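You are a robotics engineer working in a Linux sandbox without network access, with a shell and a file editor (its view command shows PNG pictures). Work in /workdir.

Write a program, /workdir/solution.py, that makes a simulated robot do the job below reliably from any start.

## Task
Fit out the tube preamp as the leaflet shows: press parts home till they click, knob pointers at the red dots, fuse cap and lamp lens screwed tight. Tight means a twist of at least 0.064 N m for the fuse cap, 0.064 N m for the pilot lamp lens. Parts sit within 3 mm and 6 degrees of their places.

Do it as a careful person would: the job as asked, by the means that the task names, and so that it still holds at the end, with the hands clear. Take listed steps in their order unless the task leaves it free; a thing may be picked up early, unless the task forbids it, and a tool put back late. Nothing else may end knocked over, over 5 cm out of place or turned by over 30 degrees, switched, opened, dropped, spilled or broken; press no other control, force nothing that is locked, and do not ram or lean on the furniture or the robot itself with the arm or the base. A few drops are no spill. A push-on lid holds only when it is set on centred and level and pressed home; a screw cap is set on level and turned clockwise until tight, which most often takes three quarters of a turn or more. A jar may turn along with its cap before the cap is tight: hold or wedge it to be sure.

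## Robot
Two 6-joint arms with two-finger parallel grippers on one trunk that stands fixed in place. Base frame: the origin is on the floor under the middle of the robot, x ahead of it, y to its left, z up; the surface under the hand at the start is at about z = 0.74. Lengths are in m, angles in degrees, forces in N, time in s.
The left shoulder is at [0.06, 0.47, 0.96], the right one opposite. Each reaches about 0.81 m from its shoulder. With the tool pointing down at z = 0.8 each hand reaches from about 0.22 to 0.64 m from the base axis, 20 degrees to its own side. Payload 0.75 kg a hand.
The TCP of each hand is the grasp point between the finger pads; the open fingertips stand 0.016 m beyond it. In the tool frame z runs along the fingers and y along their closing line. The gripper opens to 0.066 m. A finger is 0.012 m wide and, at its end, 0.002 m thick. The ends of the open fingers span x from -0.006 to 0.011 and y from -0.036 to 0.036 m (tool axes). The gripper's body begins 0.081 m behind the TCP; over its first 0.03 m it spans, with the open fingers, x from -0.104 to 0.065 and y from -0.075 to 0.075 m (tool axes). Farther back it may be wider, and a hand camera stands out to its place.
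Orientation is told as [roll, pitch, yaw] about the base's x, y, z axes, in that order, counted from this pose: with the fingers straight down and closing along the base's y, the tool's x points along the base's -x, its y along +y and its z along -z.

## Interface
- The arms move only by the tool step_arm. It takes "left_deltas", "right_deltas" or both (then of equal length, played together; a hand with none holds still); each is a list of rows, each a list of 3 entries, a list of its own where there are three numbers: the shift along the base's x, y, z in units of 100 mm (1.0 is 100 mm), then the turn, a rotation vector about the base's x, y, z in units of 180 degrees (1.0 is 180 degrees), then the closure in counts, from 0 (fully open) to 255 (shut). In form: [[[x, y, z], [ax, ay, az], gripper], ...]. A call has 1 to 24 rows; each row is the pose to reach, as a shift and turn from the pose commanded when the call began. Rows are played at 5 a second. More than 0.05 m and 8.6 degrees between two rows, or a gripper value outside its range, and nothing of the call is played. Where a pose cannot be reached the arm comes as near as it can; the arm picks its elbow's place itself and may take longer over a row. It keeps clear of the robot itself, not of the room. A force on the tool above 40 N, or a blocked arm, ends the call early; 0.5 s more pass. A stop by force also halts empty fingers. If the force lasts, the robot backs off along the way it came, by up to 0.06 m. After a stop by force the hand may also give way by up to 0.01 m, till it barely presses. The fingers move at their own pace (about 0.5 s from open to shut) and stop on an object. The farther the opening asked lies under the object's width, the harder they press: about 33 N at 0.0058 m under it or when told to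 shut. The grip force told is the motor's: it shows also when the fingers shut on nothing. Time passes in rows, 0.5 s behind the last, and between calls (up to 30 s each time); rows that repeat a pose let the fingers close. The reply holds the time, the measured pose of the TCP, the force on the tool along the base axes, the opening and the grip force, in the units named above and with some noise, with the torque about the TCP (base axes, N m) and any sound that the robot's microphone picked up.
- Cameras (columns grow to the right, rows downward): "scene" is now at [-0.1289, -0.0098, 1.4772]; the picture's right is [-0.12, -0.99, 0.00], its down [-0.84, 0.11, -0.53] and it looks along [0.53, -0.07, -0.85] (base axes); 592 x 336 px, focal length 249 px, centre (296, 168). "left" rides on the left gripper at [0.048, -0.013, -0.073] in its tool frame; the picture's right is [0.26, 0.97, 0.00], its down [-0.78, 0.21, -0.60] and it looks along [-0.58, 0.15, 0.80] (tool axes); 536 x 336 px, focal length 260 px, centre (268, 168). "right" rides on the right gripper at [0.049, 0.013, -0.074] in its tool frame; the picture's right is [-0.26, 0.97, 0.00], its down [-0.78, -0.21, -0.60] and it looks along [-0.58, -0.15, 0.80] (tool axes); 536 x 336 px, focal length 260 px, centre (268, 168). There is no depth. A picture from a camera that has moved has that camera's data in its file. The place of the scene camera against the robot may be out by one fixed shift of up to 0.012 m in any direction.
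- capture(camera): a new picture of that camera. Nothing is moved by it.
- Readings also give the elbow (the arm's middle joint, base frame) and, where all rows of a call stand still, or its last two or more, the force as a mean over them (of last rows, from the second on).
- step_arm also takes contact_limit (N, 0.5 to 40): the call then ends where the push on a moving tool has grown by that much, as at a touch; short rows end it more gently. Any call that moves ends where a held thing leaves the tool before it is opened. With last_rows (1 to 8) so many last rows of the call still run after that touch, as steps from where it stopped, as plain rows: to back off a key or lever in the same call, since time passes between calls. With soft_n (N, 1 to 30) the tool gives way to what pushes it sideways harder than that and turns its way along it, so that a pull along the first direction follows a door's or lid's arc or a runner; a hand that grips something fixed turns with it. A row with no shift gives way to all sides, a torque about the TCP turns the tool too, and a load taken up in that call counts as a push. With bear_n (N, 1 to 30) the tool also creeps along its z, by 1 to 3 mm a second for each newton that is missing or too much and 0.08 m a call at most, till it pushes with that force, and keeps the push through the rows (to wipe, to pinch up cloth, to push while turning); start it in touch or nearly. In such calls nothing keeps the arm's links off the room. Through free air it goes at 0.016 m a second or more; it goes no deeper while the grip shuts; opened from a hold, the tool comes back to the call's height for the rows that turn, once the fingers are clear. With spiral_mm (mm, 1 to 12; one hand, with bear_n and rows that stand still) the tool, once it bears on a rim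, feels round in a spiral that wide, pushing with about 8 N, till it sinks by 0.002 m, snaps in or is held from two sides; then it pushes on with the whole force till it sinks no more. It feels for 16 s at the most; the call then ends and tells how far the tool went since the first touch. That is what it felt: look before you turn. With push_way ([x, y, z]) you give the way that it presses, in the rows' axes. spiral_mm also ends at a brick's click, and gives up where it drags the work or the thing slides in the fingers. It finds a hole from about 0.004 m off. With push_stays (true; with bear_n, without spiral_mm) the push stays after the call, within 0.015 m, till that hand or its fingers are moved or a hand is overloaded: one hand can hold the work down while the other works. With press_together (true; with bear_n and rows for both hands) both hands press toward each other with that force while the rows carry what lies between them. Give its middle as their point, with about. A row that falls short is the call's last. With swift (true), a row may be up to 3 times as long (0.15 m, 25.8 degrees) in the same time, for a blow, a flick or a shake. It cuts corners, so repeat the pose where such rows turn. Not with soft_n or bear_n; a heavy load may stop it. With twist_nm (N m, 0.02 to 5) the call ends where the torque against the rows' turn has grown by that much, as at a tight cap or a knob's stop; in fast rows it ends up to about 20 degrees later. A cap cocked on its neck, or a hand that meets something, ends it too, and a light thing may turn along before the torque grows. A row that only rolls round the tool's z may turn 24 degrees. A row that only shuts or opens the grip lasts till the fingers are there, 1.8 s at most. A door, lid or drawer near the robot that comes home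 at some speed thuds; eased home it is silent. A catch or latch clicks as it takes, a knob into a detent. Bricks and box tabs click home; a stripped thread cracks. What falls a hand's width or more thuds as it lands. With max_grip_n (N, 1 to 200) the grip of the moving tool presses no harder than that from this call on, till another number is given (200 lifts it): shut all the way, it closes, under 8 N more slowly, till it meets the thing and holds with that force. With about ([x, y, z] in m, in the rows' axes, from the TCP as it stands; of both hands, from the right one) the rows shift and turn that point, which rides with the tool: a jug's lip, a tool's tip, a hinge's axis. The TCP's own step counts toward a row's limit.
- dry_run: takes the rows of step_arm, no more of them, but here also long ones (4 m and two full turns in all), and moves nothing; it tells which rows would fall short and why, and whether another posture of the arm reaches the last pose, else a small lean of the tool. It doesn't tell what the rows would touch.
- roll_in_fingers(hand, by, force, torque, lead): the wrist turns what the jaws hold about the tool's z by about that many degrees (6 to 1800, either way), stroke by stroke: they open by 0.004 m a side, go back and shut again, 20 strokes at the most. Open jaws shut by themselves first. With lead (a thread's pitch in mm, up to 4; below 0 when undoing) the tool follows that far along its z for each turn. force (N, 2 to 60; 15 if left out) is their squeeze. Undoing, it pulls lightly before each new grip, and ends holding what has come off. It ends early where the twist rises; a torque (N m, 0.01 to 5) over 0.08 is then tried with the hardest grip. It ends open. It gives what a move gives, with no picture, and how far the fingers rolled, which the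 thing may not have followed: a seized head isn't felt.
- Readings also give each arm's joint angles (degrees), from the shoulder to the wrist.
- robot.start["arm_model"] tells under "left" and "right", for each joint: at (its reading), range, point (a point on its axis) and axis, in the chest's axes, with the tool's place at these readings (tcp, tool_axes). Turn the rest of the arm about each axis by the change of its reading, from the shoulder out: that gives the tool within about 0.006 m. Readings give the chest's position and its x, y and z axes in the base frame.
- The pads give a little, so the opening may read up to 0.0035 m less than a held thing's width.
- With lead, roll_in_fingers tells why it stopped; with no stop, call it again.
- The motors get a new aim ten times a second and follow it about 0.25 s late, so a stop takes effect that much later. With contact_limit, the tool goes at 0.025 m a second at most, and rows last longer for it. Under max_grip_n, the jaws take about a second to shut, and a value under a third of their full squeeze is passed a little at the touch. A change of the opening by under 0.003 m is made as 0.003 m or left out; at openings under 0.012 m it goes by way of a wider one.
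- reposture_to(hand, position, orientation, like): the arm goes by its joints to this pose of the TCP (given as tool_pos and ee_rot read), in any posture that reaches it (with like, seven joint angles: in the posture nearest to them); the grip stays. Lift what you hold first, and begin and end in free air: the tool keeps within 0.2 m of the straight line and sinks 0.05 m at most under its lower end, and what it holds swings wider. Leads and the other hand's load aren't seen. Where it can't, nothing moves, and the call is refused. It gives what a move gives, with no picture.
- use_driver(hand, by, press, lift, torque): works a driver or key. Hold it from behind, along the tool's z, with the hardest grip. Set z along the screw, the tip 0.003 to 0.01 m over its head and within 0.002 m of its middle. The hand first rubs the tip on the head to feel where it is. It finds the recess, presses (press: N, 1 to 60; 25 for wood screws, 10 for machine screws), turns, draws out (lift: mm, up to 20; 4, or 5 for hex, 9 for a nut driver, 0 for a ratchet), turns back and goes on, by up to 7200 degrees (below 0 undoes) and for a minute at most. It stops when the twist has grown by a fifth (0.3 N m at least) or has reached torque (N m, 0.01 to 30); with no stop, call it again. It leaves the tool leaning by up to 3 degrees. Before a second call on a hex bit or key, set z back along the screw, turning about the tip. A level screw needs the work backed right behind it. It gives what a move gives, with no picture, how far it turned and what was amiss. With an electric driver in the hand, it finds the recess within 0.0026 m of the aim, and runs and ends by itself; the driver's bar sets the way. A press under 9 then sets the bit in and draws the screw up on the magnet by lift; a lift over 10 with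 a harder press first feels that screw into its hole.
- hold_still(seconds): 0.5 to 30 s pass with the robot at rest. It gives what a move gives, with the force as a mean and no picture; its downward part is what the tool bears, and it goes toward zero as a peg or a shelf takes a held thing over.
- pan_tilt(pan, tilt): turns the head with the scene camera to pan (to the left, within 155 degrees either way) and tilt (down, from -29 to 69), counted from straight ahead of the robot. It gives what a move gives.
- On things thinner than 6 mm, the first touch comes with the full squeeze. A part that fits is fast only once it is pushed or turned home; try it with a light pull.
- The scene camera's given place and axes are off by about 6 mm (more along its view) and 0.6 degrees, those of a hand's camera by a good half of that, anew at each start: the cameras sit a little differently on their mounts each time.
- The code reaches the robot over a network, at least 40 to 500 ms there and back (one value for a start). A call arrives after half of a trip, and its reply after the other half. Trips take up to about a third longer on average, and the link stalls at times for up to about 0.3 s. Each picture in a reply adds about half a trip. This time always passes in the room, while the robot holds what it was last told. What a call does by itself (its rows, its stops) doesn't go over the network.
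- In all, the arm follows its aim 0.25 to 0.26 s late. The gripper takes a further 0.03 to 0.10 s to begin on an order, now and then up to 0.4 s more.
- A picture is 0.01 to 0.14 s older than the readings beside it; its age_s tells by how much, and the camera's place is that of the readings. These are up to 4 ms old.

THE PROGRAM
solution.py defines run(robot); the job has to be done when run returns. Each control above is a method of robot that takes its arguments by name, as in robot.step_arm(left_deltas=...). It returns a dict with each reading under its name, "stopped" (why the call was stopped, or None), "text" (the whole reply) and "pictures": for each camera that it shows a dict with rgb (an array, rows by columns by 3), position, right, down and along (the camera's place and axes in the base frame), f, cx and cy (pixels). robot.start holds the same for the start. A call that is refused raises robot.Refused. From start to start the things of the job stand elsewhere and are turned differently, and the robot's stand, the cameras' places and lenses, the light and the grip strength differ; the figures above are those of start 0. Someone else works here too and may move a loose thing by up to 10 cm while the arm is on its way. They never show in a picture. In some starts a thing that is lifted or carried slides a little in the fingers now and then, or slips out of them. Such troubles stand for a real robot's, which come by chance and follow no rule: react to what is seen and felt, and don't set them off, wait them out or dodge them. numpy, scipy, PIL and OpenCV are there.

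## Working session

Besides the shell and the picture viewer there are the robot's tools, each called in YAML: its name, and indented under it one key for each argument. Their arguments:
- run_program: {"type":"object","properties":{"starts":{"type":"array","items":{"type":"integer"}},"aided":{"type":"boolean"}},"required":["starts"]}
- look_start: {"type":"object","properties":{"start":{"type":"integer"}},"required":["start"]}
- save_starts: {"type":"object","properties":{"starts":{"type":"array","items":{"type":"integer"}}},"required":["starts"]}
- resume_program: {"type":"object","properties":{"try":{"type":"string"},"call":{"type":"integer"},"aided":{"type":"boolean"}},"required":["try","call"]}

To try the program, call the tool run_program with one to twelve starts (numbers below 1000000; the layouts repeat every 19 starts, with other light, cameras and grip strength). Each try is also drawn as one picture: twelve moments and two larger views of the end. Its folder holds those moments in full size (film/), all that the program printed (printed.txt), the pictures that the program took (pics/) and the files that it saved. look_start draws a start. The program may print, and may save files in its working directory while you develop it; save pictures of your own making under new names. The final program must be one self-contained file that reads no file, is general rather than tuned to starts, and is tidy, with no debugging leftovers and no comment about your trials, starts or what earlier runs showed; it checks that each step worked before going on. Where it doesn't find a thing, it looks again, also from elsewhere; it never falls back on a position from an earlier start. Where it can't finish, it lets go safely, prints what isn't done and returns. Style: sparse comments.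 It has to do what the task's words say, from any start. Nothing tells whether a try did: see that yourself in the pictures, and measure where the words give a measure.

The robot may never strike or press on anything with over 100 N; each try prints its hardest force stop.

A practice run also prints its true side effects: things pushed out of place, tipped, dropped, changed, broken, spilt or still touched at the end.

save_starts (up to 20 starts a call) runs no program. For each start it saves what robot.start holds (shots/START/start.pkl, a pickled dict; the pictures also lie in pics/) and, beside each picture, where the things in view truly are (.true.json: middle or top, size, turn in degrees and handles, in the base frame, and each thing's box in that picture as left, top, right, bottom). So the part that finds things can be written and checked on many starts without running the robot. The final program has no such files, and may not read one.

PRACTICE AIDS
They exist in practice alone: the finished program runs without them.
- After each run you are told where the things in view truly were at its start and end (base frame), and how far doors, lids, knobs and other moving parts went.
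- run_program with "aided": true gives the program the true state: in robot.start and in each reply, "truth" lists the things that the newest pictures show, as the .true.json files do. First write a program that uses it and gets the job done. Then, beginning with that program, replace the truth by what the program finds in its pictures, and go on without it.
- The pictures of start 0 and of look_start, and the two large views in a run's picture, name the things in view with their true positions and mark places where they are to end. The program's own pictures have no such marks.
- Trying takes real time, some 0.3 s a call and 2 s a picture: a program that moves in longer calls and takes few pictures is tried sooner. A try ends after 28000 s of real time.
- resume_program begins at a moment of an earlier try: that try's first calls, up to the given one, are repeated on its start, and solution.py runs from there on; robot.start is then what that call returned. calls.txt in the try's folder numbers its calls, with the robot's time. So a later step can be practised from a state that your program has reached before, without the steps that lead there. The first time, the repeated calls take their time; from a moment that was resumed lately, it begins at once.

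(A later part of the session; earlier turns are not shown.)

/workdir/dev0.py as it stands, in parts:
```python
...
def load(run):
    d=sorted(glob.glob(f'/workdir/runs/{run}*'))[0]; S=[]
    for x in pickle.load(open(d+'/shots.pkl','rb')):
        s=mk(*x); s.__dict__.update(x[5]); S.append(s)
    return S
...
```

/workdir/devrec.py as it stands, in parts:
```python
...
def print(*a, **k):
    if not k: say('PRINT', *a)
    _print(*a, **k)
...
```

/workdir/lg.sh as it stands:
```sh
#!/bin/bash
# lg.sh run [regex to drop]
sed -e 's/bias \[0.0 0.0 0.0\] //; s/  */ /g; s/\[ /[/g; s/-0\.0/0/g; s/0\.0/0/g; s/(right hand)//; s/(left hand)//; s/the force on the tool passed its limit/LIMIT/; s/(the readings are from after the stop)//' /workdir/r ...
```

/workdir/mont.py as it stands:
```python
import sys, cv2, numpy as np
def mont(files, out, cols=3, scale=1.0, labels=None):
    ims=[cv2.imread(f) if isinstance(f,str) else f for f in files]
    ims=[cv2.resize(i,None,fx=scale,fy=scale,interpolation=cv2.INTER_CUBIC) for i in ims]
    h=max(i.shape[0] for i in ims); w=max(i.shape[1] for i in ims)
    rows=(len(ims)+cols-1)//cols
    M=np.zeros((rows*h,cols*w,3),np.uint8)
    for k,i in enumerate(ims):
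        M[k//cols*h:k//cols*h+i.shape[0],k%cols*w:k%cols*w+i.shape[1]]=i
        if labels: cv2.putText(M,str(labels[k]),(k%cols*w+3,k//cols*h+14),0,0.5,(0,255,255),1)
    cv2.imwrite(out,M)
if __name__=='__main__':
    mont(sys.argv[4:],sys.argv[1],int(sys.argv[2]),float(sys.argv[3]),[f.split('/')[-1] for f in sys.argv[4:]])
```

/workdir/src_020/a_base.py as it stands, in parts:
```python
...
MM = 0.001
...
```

```bash
cd /workdir && ./lg.sh 020_start4 "stock|push " 150 | grep "shiel V1" | cut -d' ' -f2,4- | head -34; python3 - <<'E'
from dev0 import *
L=pickle.load(open('runs/020_start4/log.pkl','rb'))
for l in L:
    if 598<l['t']<630: print(l['t'],l['tag'],(l['tool'][:3,3]/MM).round(1),l['F'],len(l['aims']),'q',np.degrees(l['q']).round(1),'aim-q',np.degrees(l['aims'][-1]-l['q']).round(1))
L=pickle.load(open('runs/020_start26/log.pkl','rb'))
for l in L:
    if 255<l['t']<290: print(l['t'],l['side'],l['tag'],(l['tool'][:3,3]/MM).round(1),l['F'],len(l['aims']),'q',np.degrees(l['q']).round(1),'aim-q',np.degrees(l['aims'][-1]-l['q']).round(1))
E
./lg.sh 020_start27 | grep -E "shiel.*(found tube sh|relay)|found.*shield" | cut -c1-120 | tail -8
```

```text
596 V1: wall 1171
603 V1: relay right [148 -218 -7] h50 t32 [-187 -54 -19] h58 t32
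607 V1:pre locate 0.48 0.59 [3.0 1.6 1.9] yaw 0 | err [5.1 2.6 2.4] yaw -0 tilt 0
608 V1:at >> stopped in row 4 : LIMIT at 40 N ;=
608 V1:at locate 0.46 0.63 [-0.1 -0.3 0.2] yaw 0 | err [5.0 2.3 2.6] yaw -0 tilt 0
608 V1:at grasp error [1.7 -1.0 35.9]
614 V1:at >> stopped in row 13 : LIMIT at 40 N ;=
614 V1:at locate 0.41 0.47 [1.1 0.7 -0.4] yaw 0 | err [6.2 3.0 2.1] yaw -0 tilt 0
614 V1:at grasp error [0.6 -0.4 61.2]
616 V1:at >> stopped in row 5 : LIMIT at 40 N ;=
620 V1:at >> stopped in row 14 : LIMIT at 40 N ;=
620 V1:at locate 0.24 0.63 [-0.7 -0.2 0.1] yaw 0 | err [5.5 2.9 2.2] yaw -0 tilt 0
620 V1:at grasp error [2.5 0 78.0]
626 V1:at >> stopped in row 12 : LIMIT at 40 N ;=
626 V1:at locate 0.29 0.53 [-0.3 -0.2 0.2] yaw 0 | err [5.2 2.7 2.4] yaw -0 tilt 0
626 V1:at grasp error [3.2 1.4 73.2]
629 V1: wall 1213
629 V1: relay right [150 -216 -6] h40 t36 [-188 -54 -20] h58 t36
634 V1:pre locate 0.42 0.59 [-14.6 -7.4 -0.8] yaw 0 | err [-9.4 -4.8 1.5] yaw -0 tilt 0
634 V1: wall 1223
634 V1: relay right [137 -223 -6] h40 t28 [-187 -53 -19] h58 t28
640 V1:pre locate 0.47 0.70 [12.3 5.7 1.1] yaw 0 | err [3.0 0.9 2.6] yaw -0 tilt 0
640 V1: wall 1234
640 V1: relay right [149 -218 -5] h40 t32 [-187 -54 -19] h58 t32
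646 V1:pre locate 0.44 0.62 [-0.4 0 0] yaw 0 | err [2.6 0.9 2.7] yaw -0 tilt 0
649 V1:at locate 0.53 0.69 [0.5 0.1 -0.6] yaw 0 | err [3.1 1.0 2.1] yaw -0 tilt 0
649 V1:at grasp error [0.3 -0.3 3.1]
650 V1:shut width 25.3
650 V1:shut load 0.83 moved [0 0 0] tilt 0 yaw 0 | err [2.9 1.5 2.1] yaw -1 tilt 0
660 V1:high load 0.74 moved [0 0 0] tilt 0 yaw 17 bias [-1.2 1.4 0.2] | err [0.8 -1.0 0.7] yaw 17 tilt 0
660 V1:down from [1.1 1.6 25.2]
663 V1:down lowered [0.5 0.3 4.4] tilt 0.1 F [-6.1 -6.9 8.1]
667 V1: wall 1275
671 V1: move left [-184 -50 -18] h-60 t0 [2 128 70] h-34 t0
603.0 shiel V1: [-133.5  241.3  183.4] [ 9.9 -5.6  1.4] 15 q [ 28.7  -5.2 111.7   0.2  58.8   5.5] aim-q [-0.3 -1.4  0.3  0.1 -0.6 -0.2]
607.0 shiel V1:pre [ 147.2 -219.2   35.2] [11.7  5.7  2.4] 17 q [ 23.9  65.2  29.8  15.7  53.9 -32.7] aim-q [-0.2 -1.5  0.5  0.2 -0.4 -0.2]
608.4 shiel V1:at [ 152.6 -218.    31.1] [22.3  9.7 -2.2] 6 q [ 24.   66.1  29.3  15.5  52.1 -33.1] aim-q [ 0.1  2.5 -0.   1.4 -2.8 -1.4]
610.1 shiel V1:at [ 159.2 -214.4  103.4] [-27.4 -12.    0.7] 5 q [ 24.   63.1  22.6  14.8  57.6 -31.5] aim-q [ 0.  -0.2  3.5  0.1 -2.1 -0.4]
614.1 shiel V1:at [ 152.6 -216.8   55.1] [-19.   -9.3   1. ] 17 q [ 23.9  65.1  26.9  15.6  55.2 -32.5] aim-q [ 0.1  5.  -0.7  0.9 -3.5 -1.4]
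616.1 shiel V1:at [ 155.3 -214.9  126.8] [-12.1  -5.7  -2.5] 5 q [ 23.9  61.9  20.7  14.8  60.6 -30.7] aim-q [-0.   2.7  0.7  0.1 -1.  -0.2]
620.3 shiel V1:at [ 153.2 -216.7   73. ] [-6.5 -2.6  1.3] 20 q [ 23.9  64.6  24.5  14.9  57.5 -31.4] aim-q [ 0.   6.9 -1.2  1.2 -4.3 -1.9]
622.1 shiel V1:at [ 151.2 -215.8  108.8] [-7.4 -2.4 -4.4] 5 q [ 24.   61.5  24.2  15.   59.4 -30.9] aim-q [-0.  -1.7  1.  -0.3 -0.3  0.1]
626.0 shiel V1:at [ 154.3 -215.7   67.4] [-19.6  -9.4  -0.1] 17 q [ 24.   64.5  25.9  15.2  55.8 -31.9] aim-q [-0.   6.1 -0.9  1.1 -3.5 -1.7]
627.7 shiel V1:at [ 153.1 -214.6  101.4] [15.8  6.6 -4.3] 5 q [ 24.   62.2  24.3  15.1  58.4 -31.3] aim-q [ 0.  -2.6  2.3 -0.3 -0.7  0. ]
258.1 left recti RECTIF:stock [ 64.5 300.  116.2] [19.7 -4.7 -0.7] 10 q [ 11.9  52.6  32.9   1.1 101.4   1.2] aim-q [ 0.2 -1.9 -0.9 -0.1  0.2  0.2]
261.7 left recti RECTIF:stock [ 56.2 208.3 102.3] [ 6.  -2.3 -3.2] 10 q [ 21.4  60.8  19.5  -1.2 105.3  48.3] aim-q [ 0.1 -4.2  3.2 -0.  -2.6  0.3]
266.8 left recti RECTIF:stock [ 95.  348.2 109.7] [-5.6  0.6 -3.2] 17 q [  6.2  58.2  23.4   3.3 102.  -45.1] aim-q [-0.1 -0.3 -2.2  0.   1.4 -0.2]
270.6 left recti RECTIF:stock [114.3 305.3  79. ] [10.2 -0.9  0.7] 10 q [10.4 63.3 19.2  1.2 95.9  1.1] aim-q [ 0.2 -3.6  3.7 -0.1 -2.7  0.4]
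282.1 left recti RECTIF:stock [-109.6  313.7  128.7] [-4.2  1.  -1.5] 14 q [ 15.4  11.4 100.7   0.9  73.6   0.8] aim-q [-0.  -0.8 -2.1  0.1  0.4 -0. ]
284.4 left recti RECTIF:stock [-103.7  311.7  181.5] [ 1.6 -0.6 -6.8] 7 q [15.5  8.  94.8  0.9 80.4  1.1] aim-q [ 0.1 -1.4  1.  -0.1 -0.1 -0.2]
287.5 left recti RECTIF:stock [-101.7  312.2  131.8] [ 1.  -1.1  3.8] 5 q [15.3 12.2 98.9  0.9 74.   0.9] aim-q [-0.2  0.  -0.3  0.1  0.  -0.1]
 108 recti RECTIF:stock found 0.35 tube shield [310.9 190.7 -50]
 330 recti RECTIF:stock found 0.34 tube shield [335.1 179.5 -50]
 621 shiel V4:stock found 0.62 tube shield [86.0 -217.0 -50]
 621 shiel V4:stock found 0.61 tube shield [86.0 -276.0 -50]
 662 shiel V3: relay right [86 -218 -6] h70 t8 [-186 -51 -18] h59 t8
```

```bash
cd /workdir && wc -l src/*.py && cat src/a_base.py src/b_see.py
```

```text
  142 src/a_base.py
  186 src/b_see.py
  273 src/c_fit.py
  306 src/d_arm.py
   62 src/e_cell.py
  119 src/f_plan.py
  503 src/g_job.py
   18 src/z_run.py
 1609 total
"""Fits out the tube preamp with two arms, guided by the hand cameras."""
from functools import cache
from itertools import combinations, count, permutations

import cv2
import numpy as np
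from scipy.spatial.transform import Rotation

MM = 0.001
DEG = np.pi / 180
UP = np.array([0.0, 0.0, 1.0])
TOOL_DOWN = np.diag([-1.0, 1.0, -1.0])


class Trouble(Exception):
    """The job cannot go on."""


class Mishap(Trouble):
    """A step went wrong and can be tried again."""


# ---------------------------------------------------------------- geometry

def pose(R=None, p=(0, 0, 0)):
    T = np.eye(4)
    if R is not None:
        T[:3, :3] = R
    T[:3, 3] = p
    return T


def inv(T):
    return pose(T[:3, :3].T, -T[:3, :3].T @ T[:3, 3])


def rot(v):
    return cv2.Rodrigues(np.asarray(v, float))[0]


def rotvec(R):
    return Rotation.from_matrix(R[:3, :3]).as_rotvec()


def screw(v):
    return pose(rot(v[3:6]), v[:3])


def screws(V):
    T = np.tile(np.eye(4), (len(V), 1, 1))
    T[:, :3, :3], T[:, :3, 3] = Rotation.from_rotvec(V[:, 3:]).as_matrix(), V[:, :3]
    return T


def unscrew(T):
    return np.r_[T[:3, 3], rotvec(T)]


def apply(T, X):
    return np.asarray(X) @ T[:3, :3].T + T[:3, 3]


def norm(v):
    return np.linalg.norm(v, axis=-1)


def unit(v):
    return v / np.maximum(norm(v), 1e-12)[..., None]


def raised(T, dz):
    return pose(T[:3, :3], T[:3, 3] + UP * dz)


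def leaning(heading, tilt, roll=0.0):
    """Tool axes with the fingers leaning from straight down toward a heading (degrees)."""
    return Rotation.from_euler('ZYZ', [heading, -tilt, roll], degrees=True).as_matrix() @ TOOL_DOWN


def blend(A, B, t):
    return pose(rot(t * rotvec(B @ inv(A))) @ A[:3, :3], A[:3, 3] + t * (B[:3, 3] - A[:3, 3]))


def turn_between(a, b):
    axis = np.cross(a, b)
    return rot(unit(axis) * np.arctan2(norm(axis), a @ b))


def adjust(misfit, doubt, x=None, soft=1.0, rounds=8):
    """Robust least squares for x, which is expected within doubt of zero. Gives x and its information."""
    doubt = np.asarray(doubt, float)
    u = np.zeros(len(doubt)) if x is None else x / doubt
    for _ in range(rounds):
        error = misfit(u * doubt)
        J = np.array([misfit((u + step) * doubt) - error for step in 1e-4 * np.eye(len(u))]).T / 1e-4
        weighted = J.T / (1 + (error / soft) ** 2)
        information = weighted @ J + np.eye(len(u))
        step = np.linalg.solve(information, -weighted @ error - u)
        u = u + step
        if step @ information @ step < 0.01:
            break
    return u * doubt, information / np.outer(doubt, doubt)


class Chain:
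    """Kinematics of one arm."""
    JOINTS = [0, 1, 3, 4, 5, 6]

    def __init__(self, start, side):
        model = start['arm_model'][side]
        chest = pose(np.array(start['chest axes']).T, start['chest position'])
        self.zero = np.radians(model['at'])[self.JOINTS]
        self.limits = np.radians(model['range'])[self.JOINTS] + [DEG, -DEG]
        self.limits[2, 0] = 20 * DEG
        self.points = apply(chest, np.array(model['point'])[self.JOINTS])
        self.axes = unit(np.array(model['axis'])[self.JOINTS] @ chest[:3, :3].T)
        axes = Rotation.from_matrix(np.array(model['tool_axes']).T).as_matrix()
        self.tool = chest @ pose(axes, model['tcp'])

    def forward(self, q, jacobian=False):
        T, points, axes = np.eye(4), [], []
        for point, axis, angle in zip(self.points, self.axes, q - self.zero):
            points.append(T[:3, :3] @ point + T[:3, 3])
            axes.append(T[:3, :3] @ axis)
            R = rot(axis * angle)
            T = T @ pose(R, point - R @ point)
        T = T @ self.tool
        if not jacobian:
            return T
        return T, np.vstack([np.cross(axes, T[:3, 3] - np.array(points)).T, np.array(axes).T])

    def inverse(self, goal, q, limited=True):
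        for _ in range(40):
            T, J = self.forward(q, True)
            error = np.r_[goal[:3, 3] - T[:3, 3], rotvec(goal @ inv(T))]
            if np.abs(error).max() < 2e-6:
                return q
            step = np.linalg.solve(J.T @ J + 1e-6 * np.eye(6), J.T @ error)
            q = q + step * min(1.0, 0.35 / np.abs(step).max())
            if limited:
                q = np.clip(q, *self.limits.T)
        return None


# ---------------------------------------------------------------- pictures

class Shot:
    """A picture with the pose of its camera in the frame of the chassis."""

    def __init__(self, picture, camera):
        self.rgb = np.asarray(picture['rgb'], np.float32)
        self.focal = picture['f']
        self.centre = np.array([picture['cx'], picture['cy']]) - 0.5
        self.size = np.array(self.rgb.shape[1::-1])
        self.camera = camera
        self.free = np.ones(self.rgb.shape[:2], np.float32)
        self.blurs = {}

    def project(self, X, camera=None):
        camera = self.camera if camera is None else camera
        Y = (X - camera[:3, 3]) @ camera[:3, :3]
        return Y[..., :2] / np.maximum(Y[..., 2:], MM) * self.focal + self.centre

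    def ground(self, uv, z=0.0):
        rays = np.c_[(uv - self.centre) / self.focal, np.ones(len(uv))] @ self.camera[:3, :3].T
        return self.camera[:3, 3] + rays * (z - self.camera[2, 3]) / np.minimum(rays[:, 2:], -1e-3)

    def blurred(self, sigma):
        if sigma not in self.blurs:
            self.blurs[sigma] = cv2.GaussianBlur(self.rgb, (0, 0), sigma)
        return self.blurs[sigma]

    def grain(self, sigma):
        """Direction of the edges at each pixel, with and without their sense, nearly free of their contrast."""
        if ('grain', sigma) not in self.blurs:
            light = np.log(self.blurred(0.7) + 20)
            slope = cv2.Sobel(light, -1, 1, 0, scale=1 / 8) + 1j * cv2.Sobel(light, -1, 0, 1, scale=1 / 8)
            slope = np.take_along_axis(slope, abs(slope).argmax(2)[..., None], 2)
            way = slope / (abs(slope) + 1e-6)
            grain = np.dstack([way, way ** 2]) * abs(slope) / (abs(slope) + 0.04) * self.free[..., None]
            self.blurs['grain', sigma] = cv2.GaussianBlur(np.float32(np.dstack([grain.real, grain.imag])), (0, 0), sigma)
        return self.blurs['grain', sigma]

    def sample(self, uv, image=None, how=cv2.INTER_CUBIC):
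        image = self.rgb if image is None else image
        flat = uv.reshape(-1, 2).astype(np.float32)
        grid = np.resize(flat, (len(flat) // 256 + 1, 256, 2))
        values = cv2.remap(image, grid, None, how, borderMode=cv2.BORDER_REPLICATE)
        return values.reshape(-1, *image.shape[2:])[:len(flat)].reshape(uv.shape[:-1] + image.shape[2:])

    def shows(self, uv, margin=1.0):
        inside = ((uv > margin) & (uv < self.size - 1 - margin)).all(-1)
        return inside & (self.sample(uv, self.free, cv2.INTER_NEAREST) > 0)


def camera_pose(picture):
    axes = np.c_[picture['right'], picture['down'], picture['along']]
    return pose(Rotation.from_matrix(axes).as_matrix(), picture['position'])


# The chassis frame has its origin in the middle of the top plate, x away from the robot.
# Printed marks as x, y and half sizes: four red dots, the dial ticks, then the words.
SHAFTS = (128, 78, 20, -30)
MARKS = MM * np.array(
    [(-40.5, y, 2.8, 2.8) for y in SHAFTS]
    + [(-62 + 20 * np.cos(a * DEG), y + 20 * np.sin(a * DEG), 1.1, 1.1)
       for y in SHAFTS for a in (45, 90, 135, -45, -90, -135)]
    + [(35.29, 116.87, 2.7, 14), (35.29, 51.98, 2.7, 14), (35.35, -21.41, 2.5, 17.1),
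       (-19.86, 128.59, 2.9, 4.9), (-19.84, 78.42, 2.9, 4.9), (-19.67, 28.13, 2.9, 4.9),
       (-19.82, -21.88, 2.9, 4.9), (-85.42, 129.05, 2.9, 13.2), (-85.62, 79.77, 2.9, 16.4),
       (-85.35, 20.88, 2.9, 13.1), (-85.6, -28.8, 2.9, 16.4), (-85.09, -83.21, 2.9, 14.7),
       (-85.52, -129.98, 2.9, 16.9)])
MARK_POINTS = np.c_[MARKS[:, :2], np.zeros(len(MARKS))]
DOTS = 28


def mark_centre(shot, camera, mark):
    """Where the ink of a printed mark is centred in the picture, if it stands free."""
    middle = np.r_[mark[:2], 0]
    if np.abs(shot.project(middle, camera) / shot.size - 0.5).max() > 0.5:
        return None
    pixel = norm(middle - camera[:3, 3]) / shot.focal
    pad, step = max(2.2 * MM, 3 * pixel), min(0.6 * pixel, 0.4 * MM)
    x, y = np.meshgrid(*[np.linspace(-h - pad, h + pad, int(2 * (h + pad) / step) + 1) for h in mark[2:]])
    X = np.stack([x, y, 0 * x], -1) + middle
    uv = shot.project(X, camera)
    if np.abs(uv / (shot.size - 1) - 0.5).max() > 0.5:
        return None
    green = shot.sample(uv, shot.blurred(0.5))[..., 1]
    border = np.ones(green.shape, bool)
    border[1:-1, 1:-1] = False
    plane = np.stack([0 * x + 1, x, y], -1)
    paint = plane @ np.linalg.lstsq(plane[border], green[border], rcond=None)[0]
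    if paint.min() < 70:
        return None
    ink = 1 - green / paint
    if ink.max() < 0.11 or np.abs(ink[border]).max() > 0.3 * ink.max() + 0.02:
        return None
    weight = np.maximum(ink - 0.15 * ink.max() - 0.015, 0)
    centre = (X * weight[..., None]).sum((0, 1)) / weight.sum()
    spread = np.sqrt(((X - centre) ** 2 * weight[..., None]).sum((0, 1)) / weight.sum())
    return shot.project(centre, camera) if spread[1] > 0.45 * mark[3] - 0.5 * MM else None


def fit_camera(shot, camera, X, uv, doubt, soft=2.0):
    """Camera pose that brings X onto uv, and its information matrix."""
    v, information = adjust(lambda v: (shot.project(X, shot.camera @ screw(v)) - uv).ravel() / 0.25,
                            np.repeat(doubt, 3), unscrew(inv(shot.camera) @ camera), soft)
    return shot.camera @ screw(v), information


def match_marks(shot, camera, doubt):
    """Which marks agree with the refined camera pose, that pose, and its information."""
    for soft in (8, 2):
        centres = [mark_centre(shot, camera, mark) for mark in MARKS]
        seen = np.array([k for k, centre in enumerate(centres) if centre is not None])
        if not len(seen):
            return seen, camera, None
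        uv = np.array([centres[k] for k in seen])
        camera, information = fit_camera(shot, camera, MARK_POINTS[seen], uv, doubt, soft)
    return seen[norm(shot.project(MARK_POINTS[seen], camera) - uv) < 0.7], camera, information


def correct_camera(shot):
    """The camera pose as the marks show it, where it is known within a few millimetres; or None."""
    best, found = 2, None
    for way in (0, 1, -1, 1j, -1j, 1 + 1j, 1 - 1j, -1 + 1j, -1 - 1j):
        guess = pose(None, 2.2 * MM * np.array([way.real, way.imag, 0])) @ shot.camera
        seen, camera, _ = match_marks(shot, guess, (1.0 * MM, 0.3 * DEG))
        worth = len(seen) + 2 * (seen >= DOTS).sum()
        if worth > best:
            best, found = worth, camera
        if best > 5:
            break
    return found


def find_marks(shot):
    """As match_marks, for a camera whose pose is known only roughly."""
    doubt = (0.02, 0.15)
    paint = cv2.morphologyEx(shot.blurred(0.5), cv2.MORPH_CLOSE, np.ones((21, 21), np.uint8))
    ink = 1 - shot.blurred(0.5) / np.maximum(paint, 1)
    blobs, labels, stats, uv = cv2.connectedComponentsWithStats(np.uint8((ink[..., 1] > 0.17) & (paint[..., 1] > 100)))
    r, g = (np.bincount(labels.ravel(), ink[..., k].ravel(), blobs) for k in range(2))
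    small = stats[:, 2:4].max(1) < 24
    uv, red = uv[small], ((r < 0.65 * g) & (stats[:, 4] > 6))[small]
    spots = shot.ground(uv)[:, :2] @ [1, 1j]
    dots = MARKS[:DOTS, :2] @ [1, 1j]
    unlike = (np.arange(DOTS) < 4)[:, None] != red
    guesses = []
    for i, j in permutations(np.nonzero(red & (abs(spots) < 0.3))[0], 2):
        for a, c in combinations(range(4), 2):
            k = (spots[i] - spots[j]) / (dots[a] - dots[c])
            if 0.7 < abs(k) < 1.4 and abs(np.angle(k)) < 0.4:
                gaps = abs((spots[i] + k * (dots - dots[a]))[:, None] - spots) + unlike
                votes = np.maximum(0, 1 - (gaps.min(1) / (7 * MM)) ** 2).sum()
                guesses.append((votes, gaps.argmin(1), gaps.min(1) < 6 * MM))
    found = [match_marks(shot, shot.camera, doubt)]
    for _, nearest, good in sorted(guesses, key=lambda guess: -guess[0])[:5]:
        camera = shot.camera
        for soft, tolerance in ((200, 8), (12, 5), (6, 3), (3, 1.5)):
            if good.sum() >= 5:
                camera, _ = fit_camera(shot, camera, MARK_POINTS[:DOTS][good], uv[nearest[good]], doubt, soft)
                gaps = norm(shot.project(MARK_POINTS[:DOTS], camera)[:, None] - uv) + 99 * unlike
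                nearest, good = gaps.argmin(1), gaps.min(1) < tolerance
        found.append(match_marks(shot, camera, doubt))
    return max(found, key=lambda match: len(match[0]))


def find_chassis(picture, height):
    """Rough pose of the chassis in the base frame, from its mint top and cream panel."""
    shot, cell = Shot(picture, camera_pose(picture)), 4 * MM
    xs, ys = np.arange(0.15, 0.95, cell), np.arange(-0.55, 0.55, cell)
    x, y = np.meshgrid(xs, ys, indexing='ij')
    r, g, b = np.moveaxis(shot.sample(shot.project(np.stack([x, y, 0 * x + height], -1))), -1, 0)
    plan = np.dstack([np.minimum(g, 1.25 * b) / 200, np.clip(4 * (g - r) / (g + 40), -0.6, 0.6)])
    x, y = np.meshgrid(np.arange(-35, 36) * cell, np.arange(-50, 51) * cell, indexing='ij')
    best = (0.0, None)
    for yaw in np.radians(np.arange(-30, 31, 2)):
        u, v = (x * np.cos(yaw) + y * np.sin(yaw)) / MM, (y * np.cos(yaw) - x * np.sin(yaw)) / MM
        model = np.zeros(u.shape + (2,), np.float32) + np.float32([0.45, 0.0])
        model[(abs(u) < 95) & (abs(v) < 160)] = 0.8, 0.45
        model[(abs(u + 61) < 30) & (abs(v) < 156)] = 1.1, -0.05
        model[(abs(u - 62) < 38) & (abs(v + 110) < 40)] = 0.25, 0.0
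        _, score, _, (j, i) = cv2.minMaxLoc(cv2.matchTemplate(np.float32(plan), model, cv2.TM_CCOEFF_NORMED))
        if score > best[0]:
            best = (score, pose(rot(UP * yaw), (xs[i + 35], ys[j + 50], height)))
    return best
```

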